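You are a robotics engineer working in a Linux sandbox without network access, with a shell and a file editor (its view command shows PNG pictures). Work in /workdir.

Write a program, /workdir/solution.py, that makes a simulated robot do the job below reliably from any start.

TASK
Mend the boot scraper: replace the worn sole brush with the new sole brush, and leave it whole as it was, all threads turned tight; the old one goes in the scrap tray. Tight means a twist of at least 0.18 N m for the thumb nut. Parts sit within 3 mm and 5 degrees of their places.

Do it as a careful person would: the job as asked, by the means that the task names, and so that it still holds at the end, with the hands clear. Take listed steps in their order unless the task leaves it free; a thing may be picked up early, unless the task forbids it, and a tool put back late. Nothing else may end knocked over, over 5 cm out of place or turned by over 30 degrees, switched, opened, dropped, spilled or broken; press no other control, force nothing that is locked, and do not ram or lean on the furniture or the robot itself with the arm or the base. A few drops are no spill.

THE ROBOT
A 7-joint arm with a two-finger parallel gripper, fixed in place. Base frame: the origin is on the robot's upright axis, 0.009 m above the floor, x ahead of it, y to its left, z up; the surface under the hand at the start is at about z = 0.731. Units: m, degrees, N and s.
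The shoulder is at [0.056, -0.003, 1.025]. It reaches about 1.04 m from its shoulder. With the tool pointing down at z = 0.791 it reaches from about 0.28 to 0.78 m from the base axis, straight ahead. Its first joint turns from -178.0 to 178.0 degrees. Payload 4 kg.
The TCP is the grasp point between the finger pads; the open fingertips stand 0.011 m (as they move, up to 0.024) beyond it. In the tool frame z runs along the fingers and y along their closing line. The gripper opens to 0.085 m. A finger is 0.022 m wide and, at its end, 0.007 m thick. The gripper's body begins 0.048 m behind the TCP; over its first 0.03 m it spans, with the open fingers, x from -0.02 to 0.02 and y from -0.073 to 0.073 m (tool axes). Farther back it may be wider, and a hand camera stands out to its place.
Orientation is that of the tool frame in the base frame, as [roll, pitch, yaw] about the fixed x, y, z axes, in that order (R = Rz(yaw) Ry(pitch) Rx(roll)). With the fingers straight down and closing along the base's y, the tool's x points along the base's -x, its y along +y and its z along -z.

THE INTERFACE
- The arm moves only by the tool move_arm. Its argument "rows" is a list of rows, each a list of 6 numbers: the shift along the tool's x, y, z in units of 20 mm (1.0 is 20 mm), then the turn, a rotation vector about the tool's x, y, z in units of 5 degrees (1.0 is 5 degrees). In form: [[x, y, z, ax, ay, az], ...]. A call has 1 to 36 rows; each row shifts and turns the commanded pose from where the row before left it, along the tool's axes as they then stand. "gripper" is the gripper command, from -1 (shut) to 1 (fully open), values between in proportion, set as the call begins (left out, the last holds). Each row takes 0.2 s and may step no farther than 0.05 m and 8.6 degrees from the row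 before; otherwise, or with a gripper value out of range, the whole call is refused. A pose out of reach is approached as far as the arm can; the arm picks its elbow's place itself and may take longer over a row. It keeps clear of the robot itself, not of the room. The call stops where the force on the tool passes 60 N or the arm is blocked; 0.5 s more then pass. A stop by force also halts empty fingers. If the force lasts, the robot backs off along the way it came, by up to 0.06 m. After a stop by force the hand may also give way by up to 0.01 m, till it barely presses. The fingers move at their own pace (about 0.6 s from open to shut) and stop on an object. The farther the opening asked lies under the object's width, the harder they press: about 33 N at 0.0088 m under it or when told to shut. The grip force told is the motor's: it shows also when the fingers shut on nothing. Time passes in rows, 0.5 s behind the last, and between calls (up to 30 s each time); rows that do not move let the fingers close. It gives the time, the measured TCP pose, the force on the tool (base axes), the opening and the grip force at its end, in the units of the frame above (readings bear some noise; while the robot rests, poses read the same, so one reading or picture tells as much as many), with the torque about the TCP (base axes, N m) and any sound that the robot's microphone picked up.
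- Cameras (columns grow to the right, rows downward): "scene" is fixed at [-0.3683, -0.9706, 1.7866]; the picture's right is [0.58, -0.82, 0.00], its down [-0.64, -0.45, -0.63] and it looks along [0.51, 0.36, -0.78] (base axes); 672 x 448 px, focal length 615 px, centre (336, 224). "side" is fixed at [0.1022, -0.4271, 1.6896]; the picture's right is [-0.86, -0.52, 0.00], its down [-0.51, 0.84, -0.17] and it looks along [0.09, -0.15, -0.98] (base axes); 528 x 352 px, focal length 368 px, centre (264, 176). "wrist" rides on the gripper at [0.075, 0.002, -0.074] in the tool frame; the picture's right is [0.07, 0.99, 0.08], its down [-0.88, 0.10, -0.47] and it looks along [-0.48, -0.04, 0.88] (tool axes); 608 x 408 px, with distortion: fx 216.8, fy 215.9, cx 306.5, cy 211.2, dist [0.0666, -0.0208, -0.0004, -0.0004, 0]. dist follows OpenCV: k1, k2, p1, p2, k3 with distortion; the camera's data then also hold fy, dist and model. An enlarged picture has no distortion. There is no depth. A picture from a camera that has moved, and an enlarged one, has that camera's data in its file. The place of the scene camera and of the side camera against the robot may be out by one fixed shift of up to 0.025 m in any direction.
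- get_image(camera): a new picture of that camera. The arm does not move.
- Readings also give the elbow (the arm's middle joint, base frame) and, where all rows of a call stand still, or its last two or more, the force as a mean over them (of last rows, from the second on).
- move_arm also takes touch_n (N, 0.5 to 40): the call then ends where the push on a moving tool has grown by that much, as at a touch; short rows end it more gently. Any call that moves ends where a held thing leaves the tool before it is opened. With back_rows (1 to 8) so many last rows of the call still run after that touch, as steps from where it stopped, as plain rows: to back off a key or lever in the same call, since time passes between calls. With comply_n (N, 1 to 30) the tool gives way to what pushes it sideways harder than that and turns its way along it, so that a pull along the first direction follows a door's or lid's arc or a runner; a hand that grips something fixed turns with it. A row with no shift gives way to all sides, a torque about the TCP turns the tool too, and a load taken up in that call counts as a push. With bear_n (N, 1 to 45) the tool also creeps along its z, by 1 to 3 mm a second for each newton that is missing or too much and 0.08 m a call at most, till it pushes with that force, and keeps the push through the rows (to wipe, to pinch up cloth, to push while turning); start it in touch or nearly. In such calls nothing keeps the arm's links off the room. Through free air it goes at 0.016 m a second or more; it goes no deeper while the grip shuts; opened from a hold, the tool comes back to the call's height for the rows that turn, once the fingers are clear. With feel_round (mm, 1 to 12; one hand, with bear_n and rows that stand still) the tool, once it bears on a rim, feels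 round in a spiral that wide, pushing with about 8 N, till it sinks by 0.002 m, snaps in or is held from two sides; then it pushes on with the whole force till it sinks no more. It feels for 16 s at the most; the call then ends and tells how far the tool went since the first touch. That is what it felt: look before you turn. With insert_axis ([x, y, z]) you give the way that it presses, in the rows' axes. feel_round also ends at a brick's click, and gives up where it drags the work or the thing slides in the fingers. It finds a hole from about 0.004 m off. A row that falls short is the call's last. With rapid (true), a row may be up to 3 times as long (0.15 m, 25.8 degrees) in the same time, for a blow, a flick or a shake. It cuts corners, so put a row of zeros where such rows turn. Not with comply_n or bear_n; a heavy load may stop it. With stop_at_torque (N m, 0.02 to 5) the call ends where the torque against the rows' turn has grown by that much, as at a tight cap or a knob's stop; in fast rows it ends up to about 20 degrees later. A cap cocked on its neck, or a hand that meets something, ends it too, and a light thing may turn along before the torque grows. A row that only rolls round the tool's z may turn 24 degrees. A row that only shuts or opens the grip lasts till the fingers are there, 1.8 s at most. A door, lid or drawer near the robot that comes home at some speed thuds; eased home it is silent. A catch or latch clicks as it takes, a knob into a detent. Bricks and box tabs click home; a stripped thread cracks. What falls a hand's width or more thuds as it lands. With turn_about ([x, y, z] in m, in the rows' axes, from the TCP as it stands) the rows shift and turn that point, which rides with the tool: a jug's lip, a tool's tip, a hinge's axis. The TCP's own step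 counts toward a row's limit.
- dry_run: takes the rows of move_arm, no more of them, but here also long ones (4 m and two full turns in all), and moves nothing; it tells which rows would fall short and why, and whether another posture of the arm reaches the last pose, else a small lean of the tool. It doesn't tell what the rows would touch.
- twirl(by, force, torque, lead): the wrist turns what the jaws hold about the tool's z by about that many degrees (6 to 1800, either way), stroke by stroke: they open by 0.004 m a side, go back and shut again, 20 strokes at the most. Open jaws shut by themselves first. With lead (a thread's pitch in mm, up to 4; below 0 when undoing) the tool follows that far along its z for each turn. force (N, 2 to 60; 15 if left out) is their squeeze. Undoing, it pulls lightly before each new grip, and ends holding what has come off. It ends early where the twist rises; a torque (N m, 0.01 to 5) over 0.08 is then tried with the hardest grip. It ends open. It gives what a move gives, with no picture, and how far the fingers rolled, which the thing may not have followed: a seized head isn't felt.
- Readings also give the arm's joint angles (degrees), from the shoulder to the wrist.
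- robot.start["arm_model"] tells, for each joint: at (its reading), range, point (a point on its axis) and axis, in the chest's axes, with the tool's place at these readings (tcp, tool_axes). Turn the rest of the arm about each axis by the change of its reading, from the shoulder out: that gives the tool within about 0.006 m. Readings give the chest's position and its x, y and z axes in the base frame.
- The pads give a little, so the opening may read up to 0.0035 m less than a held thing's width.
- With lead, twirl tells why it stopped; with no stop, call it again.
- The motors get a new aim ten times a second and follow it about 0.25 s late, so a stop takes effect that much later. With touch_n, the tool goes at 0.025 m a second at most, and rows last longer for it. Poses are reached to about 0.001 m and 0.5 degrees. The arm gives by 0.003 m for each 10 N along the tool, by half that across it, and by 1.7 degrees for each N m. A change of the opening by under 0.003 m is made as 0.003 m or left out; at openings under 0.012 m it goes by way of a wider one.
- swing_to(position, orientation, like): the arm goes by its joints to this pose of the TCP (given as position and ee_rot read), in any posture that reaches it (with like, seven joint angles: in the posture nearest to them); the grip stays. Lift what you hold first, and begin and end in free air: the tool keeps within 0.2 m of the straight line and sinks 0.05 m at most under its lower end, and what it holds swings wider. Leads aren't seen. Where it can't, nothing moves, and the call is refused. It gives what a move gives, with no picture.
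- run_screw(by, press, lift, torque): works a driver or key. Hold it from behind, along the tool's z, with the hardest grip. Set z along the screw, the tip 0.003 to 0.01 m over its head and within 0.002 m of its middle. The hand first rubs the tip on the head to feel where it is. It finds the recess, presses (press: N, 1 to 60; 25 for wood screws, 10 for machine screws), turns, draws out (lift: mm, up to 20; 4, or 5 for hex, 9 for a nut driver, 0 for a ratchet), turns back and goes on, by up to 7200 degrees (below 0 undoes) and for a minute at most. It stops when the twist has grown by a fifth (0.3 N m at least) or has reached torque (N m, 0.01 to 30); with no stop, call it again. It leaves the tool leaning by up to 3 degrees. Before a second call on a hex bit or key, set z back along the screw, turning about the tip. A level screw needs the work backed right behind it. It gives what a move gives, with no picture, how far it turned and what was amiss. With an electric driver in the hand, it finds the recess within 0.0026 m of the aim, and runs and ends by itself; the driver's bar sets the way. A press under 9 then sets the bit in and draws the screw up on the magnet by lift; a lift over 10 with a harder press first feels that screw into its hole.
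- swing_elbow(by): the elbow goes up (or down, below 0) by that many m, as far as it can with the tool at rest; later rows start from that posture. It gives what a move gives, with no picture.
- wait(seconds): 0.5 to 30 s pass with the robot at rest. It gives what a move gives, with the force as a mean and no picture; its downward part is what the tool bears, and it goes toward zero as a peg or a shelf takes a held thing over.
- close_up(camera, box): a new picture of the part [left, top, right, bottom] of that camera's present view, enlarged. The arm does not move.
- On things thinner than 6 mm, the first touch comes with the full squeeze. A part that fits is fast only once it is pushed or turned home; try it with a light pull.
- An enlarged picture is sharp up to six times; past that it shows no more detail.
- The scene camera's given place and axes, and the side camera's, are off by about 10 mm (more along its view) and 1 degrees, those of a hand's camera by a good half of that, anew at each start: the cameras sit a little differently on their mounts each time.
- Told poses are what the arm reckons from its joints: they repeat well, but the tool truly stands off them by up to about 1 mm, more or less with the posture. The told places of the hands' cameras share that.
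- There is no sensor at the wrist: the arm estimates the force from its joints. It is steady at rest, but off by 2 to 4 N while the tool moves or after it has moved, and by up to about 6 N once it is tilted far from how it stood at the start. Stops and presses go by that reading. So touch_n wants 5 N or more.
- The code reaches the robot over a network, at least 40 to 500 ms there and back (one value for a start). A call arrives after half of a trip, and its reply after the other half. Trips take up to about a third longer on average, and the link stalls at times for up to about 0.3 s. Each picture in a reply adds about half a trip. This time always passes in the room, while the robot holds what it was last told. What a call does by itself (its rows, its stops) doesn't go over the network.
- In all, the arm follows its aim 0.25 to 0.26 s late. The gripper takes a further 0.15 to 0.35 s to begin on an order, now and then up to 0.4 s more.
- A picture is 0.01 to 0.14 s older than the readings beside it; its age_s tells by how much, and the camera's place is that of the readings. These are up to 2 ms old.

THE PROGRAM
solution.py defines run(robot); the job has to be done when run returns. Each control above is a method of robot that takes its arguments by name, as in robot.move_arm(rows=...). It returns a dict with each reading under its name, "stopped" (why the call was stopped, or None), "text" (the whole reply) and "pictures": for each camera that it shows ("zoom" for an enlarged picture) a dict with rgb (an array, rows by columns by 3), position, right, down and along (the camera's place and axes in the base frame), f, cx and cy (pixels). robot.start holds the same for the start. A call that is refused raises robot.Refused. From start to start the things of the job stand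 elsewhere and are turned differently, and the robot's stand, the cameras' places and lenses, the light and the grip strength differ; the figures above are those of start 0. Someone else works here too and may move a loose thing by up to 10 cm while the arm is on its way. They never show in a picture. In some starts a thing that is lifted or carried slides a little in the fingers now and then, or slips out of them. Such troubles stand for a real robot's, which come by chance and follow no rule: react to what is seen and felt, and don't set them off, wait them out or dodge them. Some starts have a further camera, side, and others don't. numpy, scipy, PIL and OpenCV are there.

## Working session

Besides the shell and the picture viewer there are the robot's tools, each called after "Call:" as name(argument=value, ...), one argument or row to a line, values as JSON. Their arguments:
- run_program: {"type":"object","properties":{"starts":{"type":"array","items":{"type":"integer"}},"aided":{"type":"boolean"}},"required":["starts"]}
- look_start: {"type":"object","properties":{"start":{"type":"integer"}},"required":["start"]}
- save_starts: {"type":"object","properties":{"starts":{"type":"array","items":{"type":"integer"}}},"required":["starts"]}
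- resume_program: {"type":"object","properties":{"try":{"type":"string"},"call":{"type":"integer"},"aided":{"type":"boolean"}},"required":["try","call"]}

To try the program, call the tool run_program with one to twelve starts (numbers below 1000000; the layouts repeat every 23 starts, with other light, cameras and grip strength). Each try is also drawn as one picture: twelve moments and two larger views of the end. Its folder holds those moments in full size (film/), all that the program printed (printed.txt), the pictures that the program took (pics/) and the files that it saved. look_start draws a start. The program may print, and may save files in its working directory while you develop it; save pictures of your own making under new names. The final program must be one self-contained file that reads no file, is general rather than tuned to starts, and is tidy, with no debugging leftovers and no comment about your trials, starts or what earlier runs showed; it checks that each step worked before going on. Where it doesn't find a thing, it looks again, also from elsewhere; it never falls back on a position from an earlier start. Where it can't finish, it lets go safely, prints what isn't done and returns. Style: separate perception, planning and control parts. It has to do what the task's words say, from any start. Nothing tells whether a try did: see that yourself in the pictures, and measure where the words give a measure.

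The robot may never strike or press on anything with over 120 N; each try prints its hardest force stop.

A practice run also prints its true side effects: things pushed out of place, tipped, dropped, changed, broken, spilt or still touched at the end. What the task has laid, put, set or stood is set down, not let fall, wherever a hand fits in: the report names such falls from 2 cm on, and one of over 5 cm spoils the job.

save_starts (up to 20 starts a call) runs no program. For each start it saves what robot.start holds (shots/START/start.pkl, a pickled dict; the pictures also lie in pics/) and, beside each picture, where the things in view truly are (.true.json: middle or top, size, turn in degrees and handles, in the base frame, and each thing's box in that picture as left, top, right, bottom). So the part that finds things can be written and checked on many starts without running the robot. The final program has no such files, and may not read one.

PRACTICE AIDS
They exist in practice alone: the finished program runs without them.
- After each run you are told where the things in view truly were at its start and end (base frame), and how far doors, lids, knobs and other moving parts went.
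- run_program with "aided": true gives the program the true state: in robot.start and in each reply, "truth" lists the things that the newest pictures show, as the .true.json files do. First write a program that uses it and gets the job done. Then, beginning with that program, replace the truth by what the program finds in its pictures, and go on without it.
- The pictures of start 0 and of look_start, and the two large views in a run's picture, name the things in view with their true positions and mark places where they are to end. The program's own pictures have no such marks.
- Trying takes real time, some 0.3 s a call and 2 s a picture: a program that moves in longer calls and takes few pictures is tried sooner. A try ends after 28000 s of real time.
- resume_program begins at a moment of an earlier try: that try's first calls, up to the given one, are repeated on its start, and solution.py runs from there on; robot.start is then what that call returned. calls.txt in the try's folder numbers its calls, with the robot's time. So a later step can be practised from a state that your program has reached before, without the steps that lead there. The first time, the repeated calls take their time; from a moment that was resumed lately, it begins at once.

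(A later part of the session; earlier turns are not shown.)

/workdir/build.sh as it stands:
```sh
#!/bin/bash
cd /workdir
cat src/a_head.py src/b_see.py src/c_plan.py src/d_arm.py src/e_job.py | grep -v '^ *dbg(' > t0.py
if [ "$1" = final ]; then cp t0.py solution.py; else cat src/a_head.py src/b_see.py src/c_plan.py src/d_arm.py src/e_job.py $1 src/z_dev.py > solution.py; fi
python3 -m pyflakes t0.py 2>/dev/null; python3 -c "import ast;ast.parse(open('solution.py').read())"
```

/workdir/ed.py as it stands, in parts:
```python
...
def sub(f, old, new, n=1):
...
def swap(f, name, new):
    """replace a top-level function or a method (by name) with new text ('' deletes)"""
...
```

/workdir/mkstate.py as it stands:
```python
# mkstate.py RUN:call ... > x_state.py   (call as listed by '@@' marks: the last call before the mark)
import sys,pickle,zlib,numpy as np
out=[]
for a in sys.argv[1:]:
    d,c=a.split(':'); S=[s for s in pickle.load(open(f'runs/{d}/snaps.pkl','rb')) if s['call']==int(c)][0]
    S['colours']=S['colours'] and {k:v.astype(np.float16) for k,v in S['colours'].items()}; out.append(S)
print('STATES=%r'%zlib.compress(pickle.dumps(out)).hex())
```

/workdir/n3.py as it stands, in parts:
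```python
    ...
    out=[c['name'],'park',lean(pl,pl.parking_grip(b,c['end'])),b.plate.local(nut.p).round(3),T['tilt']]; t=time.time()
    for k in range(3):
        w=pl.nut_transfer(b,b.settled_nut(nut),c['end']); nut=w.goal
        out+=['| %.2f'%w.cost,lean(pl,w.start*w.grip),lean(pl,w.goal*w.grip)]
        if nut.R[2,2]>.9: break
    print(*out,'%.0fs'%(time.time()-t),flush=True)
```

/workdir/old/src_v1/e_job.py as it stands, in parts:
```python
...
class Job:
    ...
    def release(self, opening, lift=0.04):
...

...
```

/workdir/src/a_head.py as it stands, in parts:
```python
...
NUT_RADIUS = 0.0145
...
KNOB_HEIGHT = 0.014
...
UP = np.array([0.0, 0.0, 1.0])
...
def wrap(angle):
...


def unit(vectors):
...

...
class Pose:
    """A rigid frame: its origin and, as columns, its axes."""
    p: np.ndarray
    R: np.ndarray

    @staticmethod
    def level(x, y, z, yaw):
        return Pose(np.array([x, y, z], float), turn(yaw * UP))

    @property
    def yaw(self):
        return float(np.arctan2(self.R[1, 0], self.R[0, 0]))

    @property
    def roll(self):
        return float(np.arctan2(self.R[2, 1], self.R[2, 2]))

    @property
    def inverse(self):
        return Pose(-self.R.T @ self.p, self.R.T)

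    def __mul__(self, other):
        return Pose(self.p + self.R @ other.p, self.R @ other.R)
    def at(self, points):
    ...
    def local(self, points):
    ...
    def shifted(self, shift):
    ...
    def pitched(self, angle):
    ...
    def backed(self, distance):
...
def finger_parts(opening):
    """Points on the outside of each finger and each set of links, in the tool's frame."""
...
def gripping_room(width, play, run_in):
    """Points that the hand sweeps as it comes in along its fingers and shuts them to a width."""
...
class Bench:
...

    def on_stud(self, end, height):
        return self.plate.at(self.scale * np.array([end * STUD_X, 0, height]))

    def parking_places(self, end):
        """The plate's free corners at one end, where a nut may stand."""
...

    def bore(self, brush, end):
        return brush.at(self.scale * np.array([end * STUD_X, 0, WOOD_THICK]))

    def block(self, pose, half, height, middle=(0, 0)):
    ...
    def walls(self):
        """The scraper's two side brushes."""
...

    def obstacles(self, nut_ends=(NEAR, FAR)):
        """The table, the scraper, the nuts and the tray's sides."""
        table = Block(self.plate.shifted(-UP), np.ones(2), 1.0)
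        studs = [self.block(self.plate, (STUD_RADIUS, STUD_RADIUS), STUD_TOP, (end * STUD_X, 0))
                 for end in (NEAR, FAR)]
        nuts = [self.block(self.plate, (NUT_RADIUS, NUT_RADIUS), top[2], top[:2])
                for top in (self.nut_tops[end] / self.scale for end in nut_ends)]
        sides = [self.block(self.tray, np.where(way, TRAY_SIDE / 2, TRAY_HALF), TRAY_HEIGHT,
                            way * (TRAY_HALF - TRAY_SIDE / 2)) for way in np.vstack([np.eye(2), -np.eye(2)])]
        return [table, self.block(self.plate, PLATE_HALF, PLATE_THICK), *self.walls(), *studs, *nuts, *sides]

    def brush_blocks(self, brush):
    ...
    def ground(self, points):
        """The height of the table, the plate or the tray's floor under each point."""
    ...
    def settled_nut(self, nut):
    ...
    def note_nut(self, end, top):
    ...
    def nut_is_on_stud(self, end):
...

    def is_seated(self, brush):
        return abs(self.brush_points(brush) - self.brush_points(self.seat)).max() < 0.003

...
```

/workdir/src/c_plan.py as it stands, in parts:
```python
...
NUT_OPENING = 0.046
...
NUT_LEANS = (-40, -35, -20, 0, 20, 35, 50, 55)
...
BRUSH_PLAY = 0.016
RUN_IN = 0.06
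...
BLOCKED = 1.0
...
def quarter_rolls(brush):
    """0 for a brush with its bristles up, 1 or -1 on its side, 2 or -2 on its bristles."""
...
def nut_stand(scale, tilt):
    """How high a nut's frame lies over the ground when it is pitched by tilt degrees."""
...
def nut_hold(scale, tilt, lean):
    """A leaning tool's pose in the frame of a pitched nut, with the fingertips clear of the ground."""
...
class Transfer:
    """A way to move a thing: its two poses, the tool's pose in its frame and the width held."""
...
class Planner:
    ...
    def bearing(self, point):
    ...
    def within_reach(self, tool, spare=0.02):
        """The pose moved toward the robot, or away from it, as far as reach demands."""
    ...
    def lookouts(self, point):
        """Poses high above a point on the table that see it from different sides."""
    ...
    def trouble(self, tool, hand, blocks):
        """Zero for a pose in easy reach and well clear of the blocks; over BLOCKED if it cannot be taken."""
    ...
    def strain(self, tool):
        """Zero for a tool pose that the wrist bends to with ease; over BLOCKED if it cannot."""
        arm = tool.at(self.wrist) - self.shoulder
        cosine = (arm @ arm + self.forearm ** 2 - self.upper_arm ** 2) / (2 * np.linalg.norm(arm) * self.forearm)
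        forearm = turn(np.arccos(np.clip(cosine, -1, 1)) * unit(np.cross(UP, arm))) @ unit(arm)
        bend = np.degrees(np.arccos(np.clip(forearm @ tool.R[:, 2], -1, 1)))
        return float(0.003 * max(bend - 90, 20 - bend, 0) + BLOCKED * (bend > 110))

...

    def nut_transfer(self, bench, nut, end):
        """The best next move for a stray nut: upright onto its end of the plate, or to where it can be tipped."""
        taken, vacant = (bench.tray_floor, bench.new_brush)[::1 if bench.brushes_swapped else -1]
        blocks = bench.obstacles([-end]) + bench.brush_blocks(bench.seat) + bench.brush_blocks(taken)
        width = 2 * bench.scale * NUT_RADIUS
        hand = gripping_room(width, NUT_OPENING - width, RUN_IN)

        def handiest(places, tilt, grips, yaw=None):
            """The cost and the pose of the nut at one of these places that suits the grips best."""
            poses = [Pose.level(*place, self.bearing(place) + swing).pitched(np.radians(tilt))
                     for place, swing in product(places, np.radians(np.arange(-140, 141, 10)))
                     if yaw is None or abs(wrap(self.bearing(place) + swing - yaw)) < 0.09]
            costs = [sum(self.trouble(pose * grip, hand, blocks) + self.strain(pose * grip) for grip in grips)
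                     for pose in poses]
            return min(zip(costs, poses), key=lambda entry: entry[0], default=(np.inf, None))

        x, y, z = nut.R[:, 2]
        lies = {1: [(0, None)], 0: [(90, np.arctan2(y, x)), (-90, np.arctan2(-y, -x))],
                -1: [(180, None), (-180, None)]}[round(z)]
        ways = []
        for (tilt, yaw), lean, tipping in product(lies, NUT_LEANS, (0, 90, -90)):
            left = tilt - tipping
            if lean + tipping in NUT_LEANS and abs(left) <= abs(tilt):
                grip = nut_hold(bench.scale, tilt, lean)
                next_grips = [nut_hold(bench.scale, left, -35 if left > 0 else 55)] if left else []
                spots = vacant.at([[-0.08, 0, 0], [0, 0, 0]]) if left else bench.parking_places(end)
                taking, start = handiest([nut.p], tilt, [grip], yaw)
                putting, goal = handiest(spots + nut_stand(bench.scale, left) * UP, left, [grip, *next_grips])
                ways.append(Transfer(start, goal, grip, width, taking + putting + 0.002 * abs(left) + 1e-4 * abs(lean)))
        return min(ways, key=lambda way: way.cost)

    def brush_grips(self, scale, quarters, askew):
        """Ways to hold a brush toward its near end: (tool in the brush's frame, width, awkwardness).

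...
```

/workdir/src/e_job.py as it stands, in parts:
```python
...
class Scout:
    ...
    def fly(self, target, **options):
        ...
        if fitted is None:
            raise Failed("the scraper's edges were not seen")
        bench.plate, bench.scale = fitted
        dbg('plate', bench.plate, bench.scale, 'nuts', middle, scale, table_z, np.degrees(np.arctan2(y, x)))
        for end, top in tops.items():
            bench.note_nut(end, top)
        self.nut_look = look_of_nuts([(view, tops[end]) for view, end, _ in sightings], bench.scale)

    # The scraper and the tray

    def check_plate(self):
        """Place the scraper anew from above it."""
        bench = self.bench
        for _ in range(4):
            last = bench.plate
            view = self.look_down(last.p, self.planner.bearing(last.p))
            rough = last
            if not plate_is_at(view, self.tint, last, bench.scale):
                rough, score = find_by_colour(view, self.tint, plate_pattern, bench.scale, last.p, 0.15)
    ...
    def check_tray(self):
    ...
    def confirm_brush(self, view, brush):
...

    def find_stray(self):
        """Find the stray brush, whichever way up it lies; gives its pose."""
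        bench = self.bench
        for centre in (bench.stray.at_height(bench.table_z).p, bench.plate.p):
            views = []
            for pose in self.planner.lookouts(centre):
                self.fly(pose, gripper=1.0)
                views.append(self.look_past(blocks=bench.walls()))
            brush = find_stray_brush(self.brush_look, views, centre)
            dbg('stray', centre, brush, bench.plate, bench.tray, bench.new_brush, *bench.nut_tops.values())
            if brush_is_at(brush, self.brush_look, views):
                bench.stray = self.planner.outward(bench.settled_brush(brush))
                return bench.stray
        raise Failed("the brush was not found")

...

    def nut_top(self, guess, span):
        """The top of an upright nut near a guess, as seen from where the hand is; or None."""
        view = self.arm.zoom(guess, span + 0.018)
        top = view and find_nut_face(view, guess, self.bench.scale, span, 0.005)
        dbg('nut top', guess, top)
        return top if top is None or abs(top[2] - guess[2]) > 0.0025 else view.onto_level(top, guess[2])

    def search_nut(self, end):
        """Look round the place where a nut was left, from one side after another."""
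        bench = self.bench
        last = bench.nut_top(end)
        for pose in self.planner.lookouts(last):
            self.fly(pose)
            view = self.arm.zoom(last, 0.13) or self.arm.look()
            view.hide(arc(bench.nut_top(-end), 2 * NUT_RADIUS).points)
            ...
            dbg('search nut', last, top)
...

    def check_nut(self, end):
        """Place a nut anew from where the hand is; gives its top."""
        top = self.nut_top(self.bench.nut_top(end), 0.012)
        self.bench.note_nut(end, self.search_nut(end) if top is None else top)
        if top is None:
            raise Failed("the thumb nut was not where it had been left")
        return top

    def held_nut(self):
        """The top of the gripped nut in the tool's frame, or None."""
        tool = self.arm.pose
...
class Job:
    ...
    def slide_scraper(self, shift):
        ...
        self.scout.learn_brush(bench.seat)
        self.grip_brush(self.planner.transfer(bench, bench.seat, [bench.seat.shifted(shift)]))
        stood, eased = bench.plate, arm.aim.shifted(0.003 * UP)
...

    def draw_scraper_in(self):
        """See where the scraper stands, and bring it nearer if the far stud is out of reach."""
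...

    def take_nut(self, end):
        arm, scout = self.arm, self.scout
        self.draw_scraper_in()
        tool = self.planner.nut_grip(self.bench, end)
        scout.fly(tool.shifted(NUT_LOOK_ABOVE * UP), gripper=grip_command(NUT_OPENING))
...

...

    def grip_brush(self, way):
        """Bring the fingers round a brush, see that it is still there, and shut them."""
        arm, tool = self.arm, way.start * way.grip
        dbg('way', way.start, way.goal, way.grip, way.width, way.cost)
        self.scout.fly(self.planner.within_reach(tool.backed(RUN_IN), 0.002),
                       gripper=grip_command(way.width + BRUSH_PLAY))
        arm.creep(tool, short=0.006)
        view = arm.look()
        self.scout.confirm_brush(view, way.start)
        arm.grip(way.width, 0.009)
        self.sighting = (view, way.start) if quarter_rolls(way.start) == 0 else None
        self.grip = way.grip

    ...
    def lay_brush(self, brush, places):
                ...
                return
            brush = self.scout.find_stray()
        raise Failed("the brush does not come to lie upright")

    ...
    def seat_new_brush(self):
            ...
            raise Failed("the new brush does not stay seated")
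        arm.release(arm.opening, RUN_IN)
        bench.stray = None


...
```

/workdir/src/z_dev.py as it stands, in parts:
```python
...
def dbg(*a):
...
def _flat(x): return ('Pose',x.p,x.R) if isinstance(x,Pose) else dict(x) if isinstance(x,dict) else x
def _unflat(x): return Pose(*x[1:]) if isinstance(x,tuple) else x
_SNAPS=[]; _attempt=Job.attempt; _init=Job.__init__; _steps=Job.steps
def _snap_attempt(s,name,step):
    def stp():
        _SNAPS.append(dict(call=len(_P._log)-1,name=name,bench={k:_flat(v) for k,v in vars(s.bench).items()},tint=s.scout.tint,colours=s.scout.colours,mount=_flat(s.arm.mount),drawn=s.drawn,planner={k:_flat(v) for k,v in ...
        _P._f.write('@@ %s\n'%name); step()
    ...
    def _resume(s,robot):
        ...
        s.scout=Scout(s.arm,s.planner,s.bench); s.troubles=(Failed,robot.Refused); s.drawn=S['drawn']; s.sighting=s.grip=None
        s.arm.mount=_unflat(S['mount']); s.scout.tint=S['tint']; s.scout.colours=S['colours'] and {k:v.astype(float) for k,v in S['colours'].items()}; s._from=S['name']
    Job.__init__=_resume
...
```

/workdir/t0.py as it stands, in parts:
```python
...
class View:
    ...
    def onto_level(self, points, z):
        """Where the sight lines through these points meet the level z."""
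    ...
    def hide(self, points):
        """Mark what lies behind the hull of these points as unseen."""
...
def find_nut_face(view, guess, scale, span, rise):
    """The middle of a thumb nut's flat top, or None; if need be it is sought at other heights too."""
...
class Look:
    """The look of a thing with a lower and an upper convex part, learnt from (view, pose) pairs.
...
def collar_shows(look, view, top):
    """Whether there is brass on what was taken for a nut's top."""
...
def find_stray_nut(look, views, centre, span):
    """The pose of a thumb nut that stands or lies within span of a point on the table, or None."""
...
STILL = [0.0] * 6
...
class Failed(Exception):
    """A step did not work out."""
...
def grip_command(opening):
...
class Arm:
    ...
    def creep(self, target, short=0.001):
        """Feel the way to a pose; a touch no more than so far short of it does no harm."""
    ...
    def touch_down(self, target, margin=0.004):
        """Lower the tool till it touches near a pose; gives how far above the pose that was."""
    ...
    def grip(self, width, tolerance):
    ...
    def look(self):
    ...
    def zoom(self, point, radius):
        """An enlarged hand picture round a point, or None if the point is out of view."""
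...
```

```bash
cd /workdir && python3 - <<'E'
from ed import *
sub('c_plan.py','''                next_grips = [nut_hold(bench.scale, left, -35 if left > 0 else 55)] if left else []
''','''                next_lean = 0 if tipping else -35 if left > 0 else 55
                next_grips = [nut_hold(bench.scale, left, next_lean)] if left else []
''')
sub('c_plan.py','''        return float(0.003 * max(bend - 90, 20 - bend, 0) + BLOCKED * (bend > 110))''',
'''        sideways = abs(unit(np.cross(UP, arm)) @ tool.R[:, 2])
        return float(0.02 * sideways + 0.002 * max(bend - 90, 15 - bend, 0) + BLOCKED * (bend > 110))''')
sub('c_plan.py','Zero for a tool pose that the wrist bends to with ease; over BLOCKED if it cannot.','Small for a tool pose that the wrist bends to with ease; over BLOCKED if it cannot.')

swap('e_job.py','nut_top','''
    def nut_top(self, guess, span):
        """The top of an upright nut near a guess, as seen from where the hand is; or None."""
        view = self.arm.zoom(guess, span + 0.018)
        top = view and find_nut_face(view, guess, self.bench.scale, span, 0.005)
        dbg('nut top', guess, top)
        if top is None or collar_shows(self.nut_look, view, top):
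            return None
        return top if abs(top[2] - guess[2]) > 0.0025 else view.onto_level(top, guess[2])
''')
swap('e_job.py','search_nut','''
    def find_nut(self, end):
        """Find a nut that has gone astray, whichever way up it lies; gives its pose."""
        arm, bench = self.arm, self.bench
        last = bench.nut_top(end) * (1 - UP) + bench.table_z * UP
        others = [*bench.walls(), bench.brush_blocks(bench.seat)[1], bench.nut_block(-end)]
        for centre, span in ((last, 0.13), (bench.plate.p, 0.3)):
            views = []
            for pose in self.planner.lookouts(centre):
                self.fly(pose, gripper=1.0)
                views.append(arm.zoom(centre, span) or arm.look())
                for points in [*arm.pose.at(finger_parts(arm.opening)[:2]), *(block.points for block in others)]:
                    views[-1].hide(points)
            nut = find_stray_nut(self.nut_look, views, centre, span + 0.02)
            if nut:
                return bench.settled_nut(nut)
        raise Failed("the thumb nut was not found")
''')
swap('e_job.py','check_nut','''
    def check_nut(self, end):
        """Place a nut anew from where the hand is; gives its top."""
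        top = self.nut_top(self.bench.nut_top(end), 0.012)
        self.bench.nut_astray = top is None
        if top is None:
            raise Failed("the thumb nut does not stand where it should")
        self.bench.note_nut(end, top)
        return top
''')
sub('a_head.py','''        nuts = [self.block(self.plate, (NUT_RADIUS, NUT_RADIUS), top[2], top[:2])
                for top in (self.nut_tops[end] / self.scale for end in nut_ends)]
''','''        nuts = [self.nut_block(end) for end in nut_ends]
''')
sub('a_head.py','''    def obstacles(''','''    def nut_block(self, end):
        *middle, height = self.nut_tops[end] / self.scale
        return self.block(self.plate, (NUT_RADIUS, NUT_RADIUS), height, middle)

    def obstacles(''')
sub('e_job.py','def find_stray(self)','def find_brush(self)')
sub('e_job.py','scout.find_stray()','scout.find_brush()',0)
sub('e_job.py','''    def take_nut(self, end):
        arm, scout = self.arm, self.scout
        self.draw_scraper_in()
''','''    def fetch_nut(self, end):
        """Stand a nut that has gone astray on the plate again, tipping it over till it is upright."""
        arm, bench, scout = self.arm, self.bench, self.scout
        scout.check_tray()
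        for _ in range(6):
            nut = scout.find_nut(end)
            bench.note_nut(end, nut.backed(-bench.scale * KNOB_HEIGHT / 2).p)
            if bench.nut_is_on_stud(end):
                return
            way = self.planner.nut_transfer(bench, nut, end)
            dbg('nut way', way.start, way.goal, way.start * way.grip, way.goal * way.grip, way.cost)
            self.reach_round(way, NUT_OPENING)
            arm.grip(way.width, 0.004)
            scout.fly((way.goal * way.grip).shifted(0.015 * UP))
            bench.note_nut(end, way.goal.backed(-bench.scale * KNOB_HEIGHT / 2).p)
            arm.touch_down(way.goal * way.grip)
            arm.release(NUT_OPENING, RUN_IN)
            if way.goal.R[2, 2] > 0.5:
                return
        raise Failed("the thumb nut does not come to stand upright")

    def take_nut(self, end):
        arm, scout = self.arm, self.scout
        self.draw_scraper_in()
        if self.bench.nut_astray:
            self.fetch_nut(end)
''')
swap('e_job.py','grip_brush','''
    def grip_brush(self, way):
        """Bring the fingers round a brush, see that it is still there, and shut them."""
        dbg('way', way.start, way.goal, way.grip, way.width, way.cost)
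        self.reach_round(way, way.width + BRUSH_PLAY)
        view = self.arm.look()
        self.scout.confirm_brush(view, way.start)
        self.arm.grip(way.width, 0.009)
        self.sighting = (view, way.start) if quarter_rolls(way.start) == 0 else None
        self.grip = way.grip
''')
sub('e_job.py','''    # The scraper

    def slide''','''    def reach_round(self, way, opening):
        """Bring the open fingers, along their length, to where a transfer begins."""
        tool = way.start * way.grip
        self.scout.fly(self.planner.within_reach(tool.backed(RUN_IN), 0.002), gripper=grip_command(opening))
        self.arm.creep(tool, short=0.006)

    # The scraper

    def slide''')
sub('e_job.py','''        arm.release(arm.opening, RUN_IN)
        bench.stray = None
''','''        arm.release(arm.opening, RUN_IN)
        bench.stray, bench.brushes_swapped = None, True
''')
sub('z_dev.py',"colours=s.scout.colours,","looks=[l and vars(l) for l in (s.scout.brush_look,s.scout.nut_look)],")
sub('z_dev.py',"s.scout.colours=S['colours'] and {k:v.astype(float) for k,v in S['colours'].items()};","s.scout.brush_look,s.scout.nut_look=[l and _mk(l) for l in S['looks']];")
sub('z_dev.py',"def _unflat","def _mk(l): x=Look.__new__(Look); x.shape=l['shape']; x.colours={k:v.astype(float) for k,v in l['colours'].items()}; return x\ndef _unflat")
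E
sed -i "s/S\['colours'\]=S\['colours'\] and {k:v.astype(np.float16) for k,v in S\['colours'\].items()}/S['looks']=[l and dict(l,colours={k:v.round(2).astype(np.float16) for k,v in l['colours'].items()}) for l in S['looks']]/" mkstate.py
./build.sh; sed -i 's/range(3)/range(5)/' n3.py
export OMP_NUM_THREADS=1; for x in "" s; do python3 n3.py 0 $x > /tmp/a0 & python3 n3.py 1 $x > /tmp/a1; wait; cat /tmp/a0 /tmp/a1 | grep -v '\] 0 |' | sed 's/park [^]]*\] //'; done
```

```text
_start01 180 | 0.38 0@20 0@9 | 0.21 50@-92 -40@9 | 1.22 0@9 0@40 | 0.05 -35@-139 55@-91 13s
_start11 90 | 0.06 55@-71 -35@88 3s
start101 180 | 0.21 -40@119 50@0 | 0.19 0@0 0@29 | 0.09 -40@29 50@-91 9s
start111 180 | 0.21 55@-51 -35@28 | 0.22 0@29 0@40 | 0.05 -40@-138 50@-91 9s
start131 47 | 0.19 0@40 0@69 | 0.08 -40@68 50@101 5s
start151 180 | 0.22 -40@-98 50@-10 | 0.19 0@-10 0@59 | 0.19 0@59 0@59 | 0.19 0@59 0@59 | 0.19 0@59 0@59 14s
_start21 180 | 0.38 0@20 0@40 | 0.20 -40@48 50@0 | 0.19 0@0 0@40 | 0.09 -35@39 55@-91 12s
_start61 180 | 0.37 0@9 0@9 | 0.21 -40@19 50@31 | 0.06 -35@29 55@-91 10s
_start91 90 | 1.13 55@-61 -35@99 3s
start10-1 90 | 1.28 55@0 -35@-139 3s
start11-1 180 | 0.21 55@121 -35@28 | 0.22 0@29 0@40 | 0.04 -40@-138 50@0 9s
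start13-1 180 | 0.23 -35@139 55@-20 | 0.19 0@-20 0@69 | 0.05 -40@68 50@-91 9s
_start3-1 95 | 0.19 0@49 0@40 | 0.05 -40@39 50@0 5s
_start5-1 180 | 0.21 -40@-29 50@0 | 0.19 0@0 0@20 | 0.04 -35@19 55@30 9s
_start6-1 180 | 0.21 55@102 -35@9 | 0.21 0@9 0@29 | 0.04 50@30 -40@-139 9s
_start01 180 | 0.39 0@20 0@20 | 0.21 -35@-139 55@20 | 0.19 0@20 0@-140 | 0.04 50@40 -40@78 13s
_start11 90 | 0.06 55@-71 -35@88 3s
start101 180 | 0.38 20@0 20@0 | 0.38 20@0 20@0 | 0.38 20@0 20@0 | 0.38 20@0 20@0 | 0.38 20@0 20@0 19s
start111 180 | 0.22 -40@98 50@30 | 0.19 0@30 0@-140 | 0.04 55@40 -35@88 9s
start131 47 | 0.19 0@-140 0@0 | 0.03 55@0 -35@-78 5s
start151 180 | 0.21 -35@-119 55@10 | 0.19 0@9 0@-140 | 0.05 55@40 -35@-88 9s
_start21 180 | 0.38 0@20 0@0 | 0.21 -35@-139 55@0 | 0.19 0@0 0@-140 | 0.07 55@40 -35@99 12s
_start61 180 | 0.38 0@9 0@0 | 0.20 -35@-139 55@0 | 0.19 0@0 0@-140 | 0.05 -40@-139 50@-91 13s
_start91 90 | 1.13 55@-61 -35@99 3s
start10-1 90 | 1.28 55@0 -35@-139 3s
start11-1 180 | 0.21 -40@-19 50@30 | 0.19 0@30 0@-140 | 0.04 55@40 -35@-139 9s
start13-1 180 | 0.22 -35@139 55@0 | 0.19 0@0 0@-140 | 0.04 55@40 -35@138 9s
_start3-1 95 | 0.19 0@-130 0@0 | 0.03 55@0 -35@-139 5s
_start5-1 180 | 0.20 -35@-19 55@0 | 0.19 0@0 0@-140 | 0.04 -40@-139 50@0 9s
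_start6-1 180 | 0.20 -35@-78 55@0 | 0.19 0@0 0@-140 | 0.04 -40@-139 50@20 9s
```

```bash
cd /workdir && python3 - <<'E'
from ed import *
swap('c_plan.py','nut_transfer','''
    def nut_transfer(self, bench, nut, end):
        """The best next move for a stray nut: upright onto its end of the plate, or a step toward that."""
        blocks = bench.obstacles([-end]) + bench.brush_blocks(bench.seat) + bench.brush_blocks(bench.loose_brush)
        width = 2 * bench.scale * NUT_RADIUS
        hand = gripping_room(width, NUT_OPENING - width, RUN_IN)

        def handiest(places, tilt, grips, yaw=None):
            """The cost and the pose of the nut at one of these places that suits the grips best."""
            poses = [Pose.level(*place, self.bearing(place) + swing).pitched(np.radians(tilt))
                     for place, swing in product(places, np.radians(np.arange(-140, 141, 10)))
                     if yaw is None or abs(wrap(self.bearing(place) + swing - yaw)) < 0.09]
            costs = [sum(self.trouble(pose * grip, hand, blocks) + self.strain(pose * grip) for grip in grips)
                     for pose in poses]
            return min(zip(costs, poses), key=lambda entry: entry[0], default=(np.inf, None))

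        x, y, z = nut.R[:, 2]
        lies = {1: [(0, None)], 0: [(90, np.arctan2(y, x)), (-90, np.arctan2(-y, -x))],
                -1: [(180, None), (-180, None)]}[round(z)]
        ways = []
        for (tilt, yaw), lean, tipping, parking in product(lies, NUT_LEANS, (0, 90, -90), (True, False)):
            left = tilt - tipping
            if lean + tipping not in NUT_LEANS or abs(left) > (0 if parking else abs(tilt)):
                continue
            next_lean = 0 if tipping or not left else -40 if left > 0 else 50
            grips = [nut_hold(bench.scale, tilt, lean), nut_hold(bench.scale, left, next_lean)]
            places = bench.parking_places(end) if parking else bench.vacant_places()
            taking, start = handiest([nut.p], tilt, grips[:1], yaw)
            putting, goal = handiest(places + nut_stand(bench.scale, left) * UP, left, grips[:1 if parking else 2])
            cost = taking + putting + 0.2 * (abs(left) / 90 - parking) + 1e-4 * abs(lean)
            ways.append(Transfer(start, goal, grips[0], width, cost))
        return min(ways, key=lambda way: way.cost)
''')
sub('a_head.py','''    def bore(self, brush, end):''','''    def vacant_places(self):
        """Roomy spots: in the tray while that is empty, later where the new brush lay."""
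        vacant = self.new_brush if self.brushes_swapped else self.tray
        backs = np.linspace(0, max(self.plate.local(vacant.p)[0], 0) + 0.1, 4)
        spots = vacant.at(np.outer(backs, [-1, 0, 0]))
        return np.column_stack([spots[:, :2], self.ground(spots)])

    def bore(self, brush, end):''')
sub('a_head.py','''    def on_stud(self''','''    @property
    def loose_brush(self):
        """The pose of the brush that is not on the scraper."""
        return self.tray_floor if self.brushes_swapped else self.new_brush

    def on_stud(self''')
sub('a_head.py','''    def is_seated(self''','''    def nut_is_parked(self, end):
        return np.linalg.norm((self.parking_places(end) - self.nut_top(end))[:, :2], axis=1).min() < 0.008

    def is_seated(self''')
swap('e_job.py','fetch_nut','''
    def fetch_nut(self, end):
        """Stand a nut that has gone astray on the plate again, tipping it over till it is upright."""
        arm, bench, scout = self.arm, self.bench, self.scout
        top = bench.scale * KNOB_HEIGHT / 2 * UP
        scout.check_tray()
        for _ in range(7):
            nut = scout.find_nut(end)
            bench.note_nut(end, nut.at(top))
            if nut.R[2, 2] > 0.5 and (bench.nut_is_on_stud(end) or bench.nut_is_parked(end)):
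                return
            way = self.planner.nut_transfer(bench, nut, end)
            dbg('nut way', way.start, way.goal, way.start * way.grip, way.goal * way.grip, way.cost)
            self.reach_round(way, NUT_OPENING)
            arm.grip(way.width, 0.004)
            scout.fly((way.goal * way.grip).shifted(0.015 * UP))
            bench.note_nut(end, way.goal.at(top))
            arm.touch_down(way.goal * way.grip)
            arm.release(NUT_OPENING, RUN_IN)
        raise Failed("the thumb nut does not come to stand upright")
''')
E
cat > x_nut.py <<'E'


# forced nut drops at random moments of the carry; MODE 0: while parking, 1: while refitting
_all=Job.steps
if MODE==0: Job.steps=lambda s:_all(s)[:3]
_D={}
def _HOOK(r,name,kw,where):
    if name!='move_arm' or not (('remove_nut/park_nut','refit_nut/start_nut')[MODE] in where) or 'release' in where or 'press' in where: return None
    key=_SNAPS[-1]['name']
    if key not in _D: _D[key]=int(np.random.default_rng([SEED,len(key),int(abs(r.start['position'][0])*1e4)]).integers(3,26))
    if _D[key]<=0: return None
    n=_D[key]; _D[key]-=len(kw['rows'])
    if _D[key]>0: return None
    a=r.move_arm(**dict(kw,rows=kw['rows'][:n])); print('TEST DROP',where[-30:],n,len(kw['rows']))
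    r.move_arm(rows=[STILL],gripper=grip_command(a['grip_width']+.012))
    return r.move_arm(rows=[STILL],gripper=-1.0)
E
(printf "\nMODE=0\nSEED=1\n"; cat x_nut.py) > x_tmp.py; ./build.sh x_tmp.py
sed -i 's/if nut.R\[2,2\]>.9: break/if w.cost<-.0 : break/' n3.py; export OMP_NUM_THREADS=1; python3 n3.py 0 > /tmp/a0 & python3 n3.py 0 s > /tmp/a1; wait; cat /tmp/a0 /tmp/a1 | grep -E 'start(01|101|151|91)' | sed 's/park [^]]*\] //'
```

```text
_start01 180 | 0.42 0@20 0@9 | 0.22 50@-141 -40@9 | 0.22 0@9 0@-140 | -0.16 50@-141 -40@78 23s
start101 180 | 0.23 50@-30 -40@0 | 0.21 0@0 0@0 | -0.16 55@0 -35@98 17s
start151 180 | 0.24 -40@-98 50@-10 | 0.21 0@-10 0@70 | 0.03 -40@68 50@-20 | -0.20 0@-140 0@-40 21s
_start91 90 | 0.93 55@-61 -35@99 | -0.20 0@-119 0@-29 9s
_start01 180 | 0.42 0@20 0@0 | 0.23 -35@-139 55@0 | 0.22 0@0 0@-140 | -0.16 50@40 -40@78 23s
start101 180 | 0.42 20@0 20@0 | 0.42 20@0 20@0 | 0.42 20@0 20@0 | 0.42 20@0 20@0 | 0.42 20@0 20@0 31s
start151 180 | 0.23 -35@-119 55@0 | 0.21 0@0 0@49 | 0.03 -40@48 50@0 | -0.20 0@-140 0@-40 21s
_start91 90 | 0.93 55@-61 -35@99 | -0.20 0@-119 0@-29 9s
```

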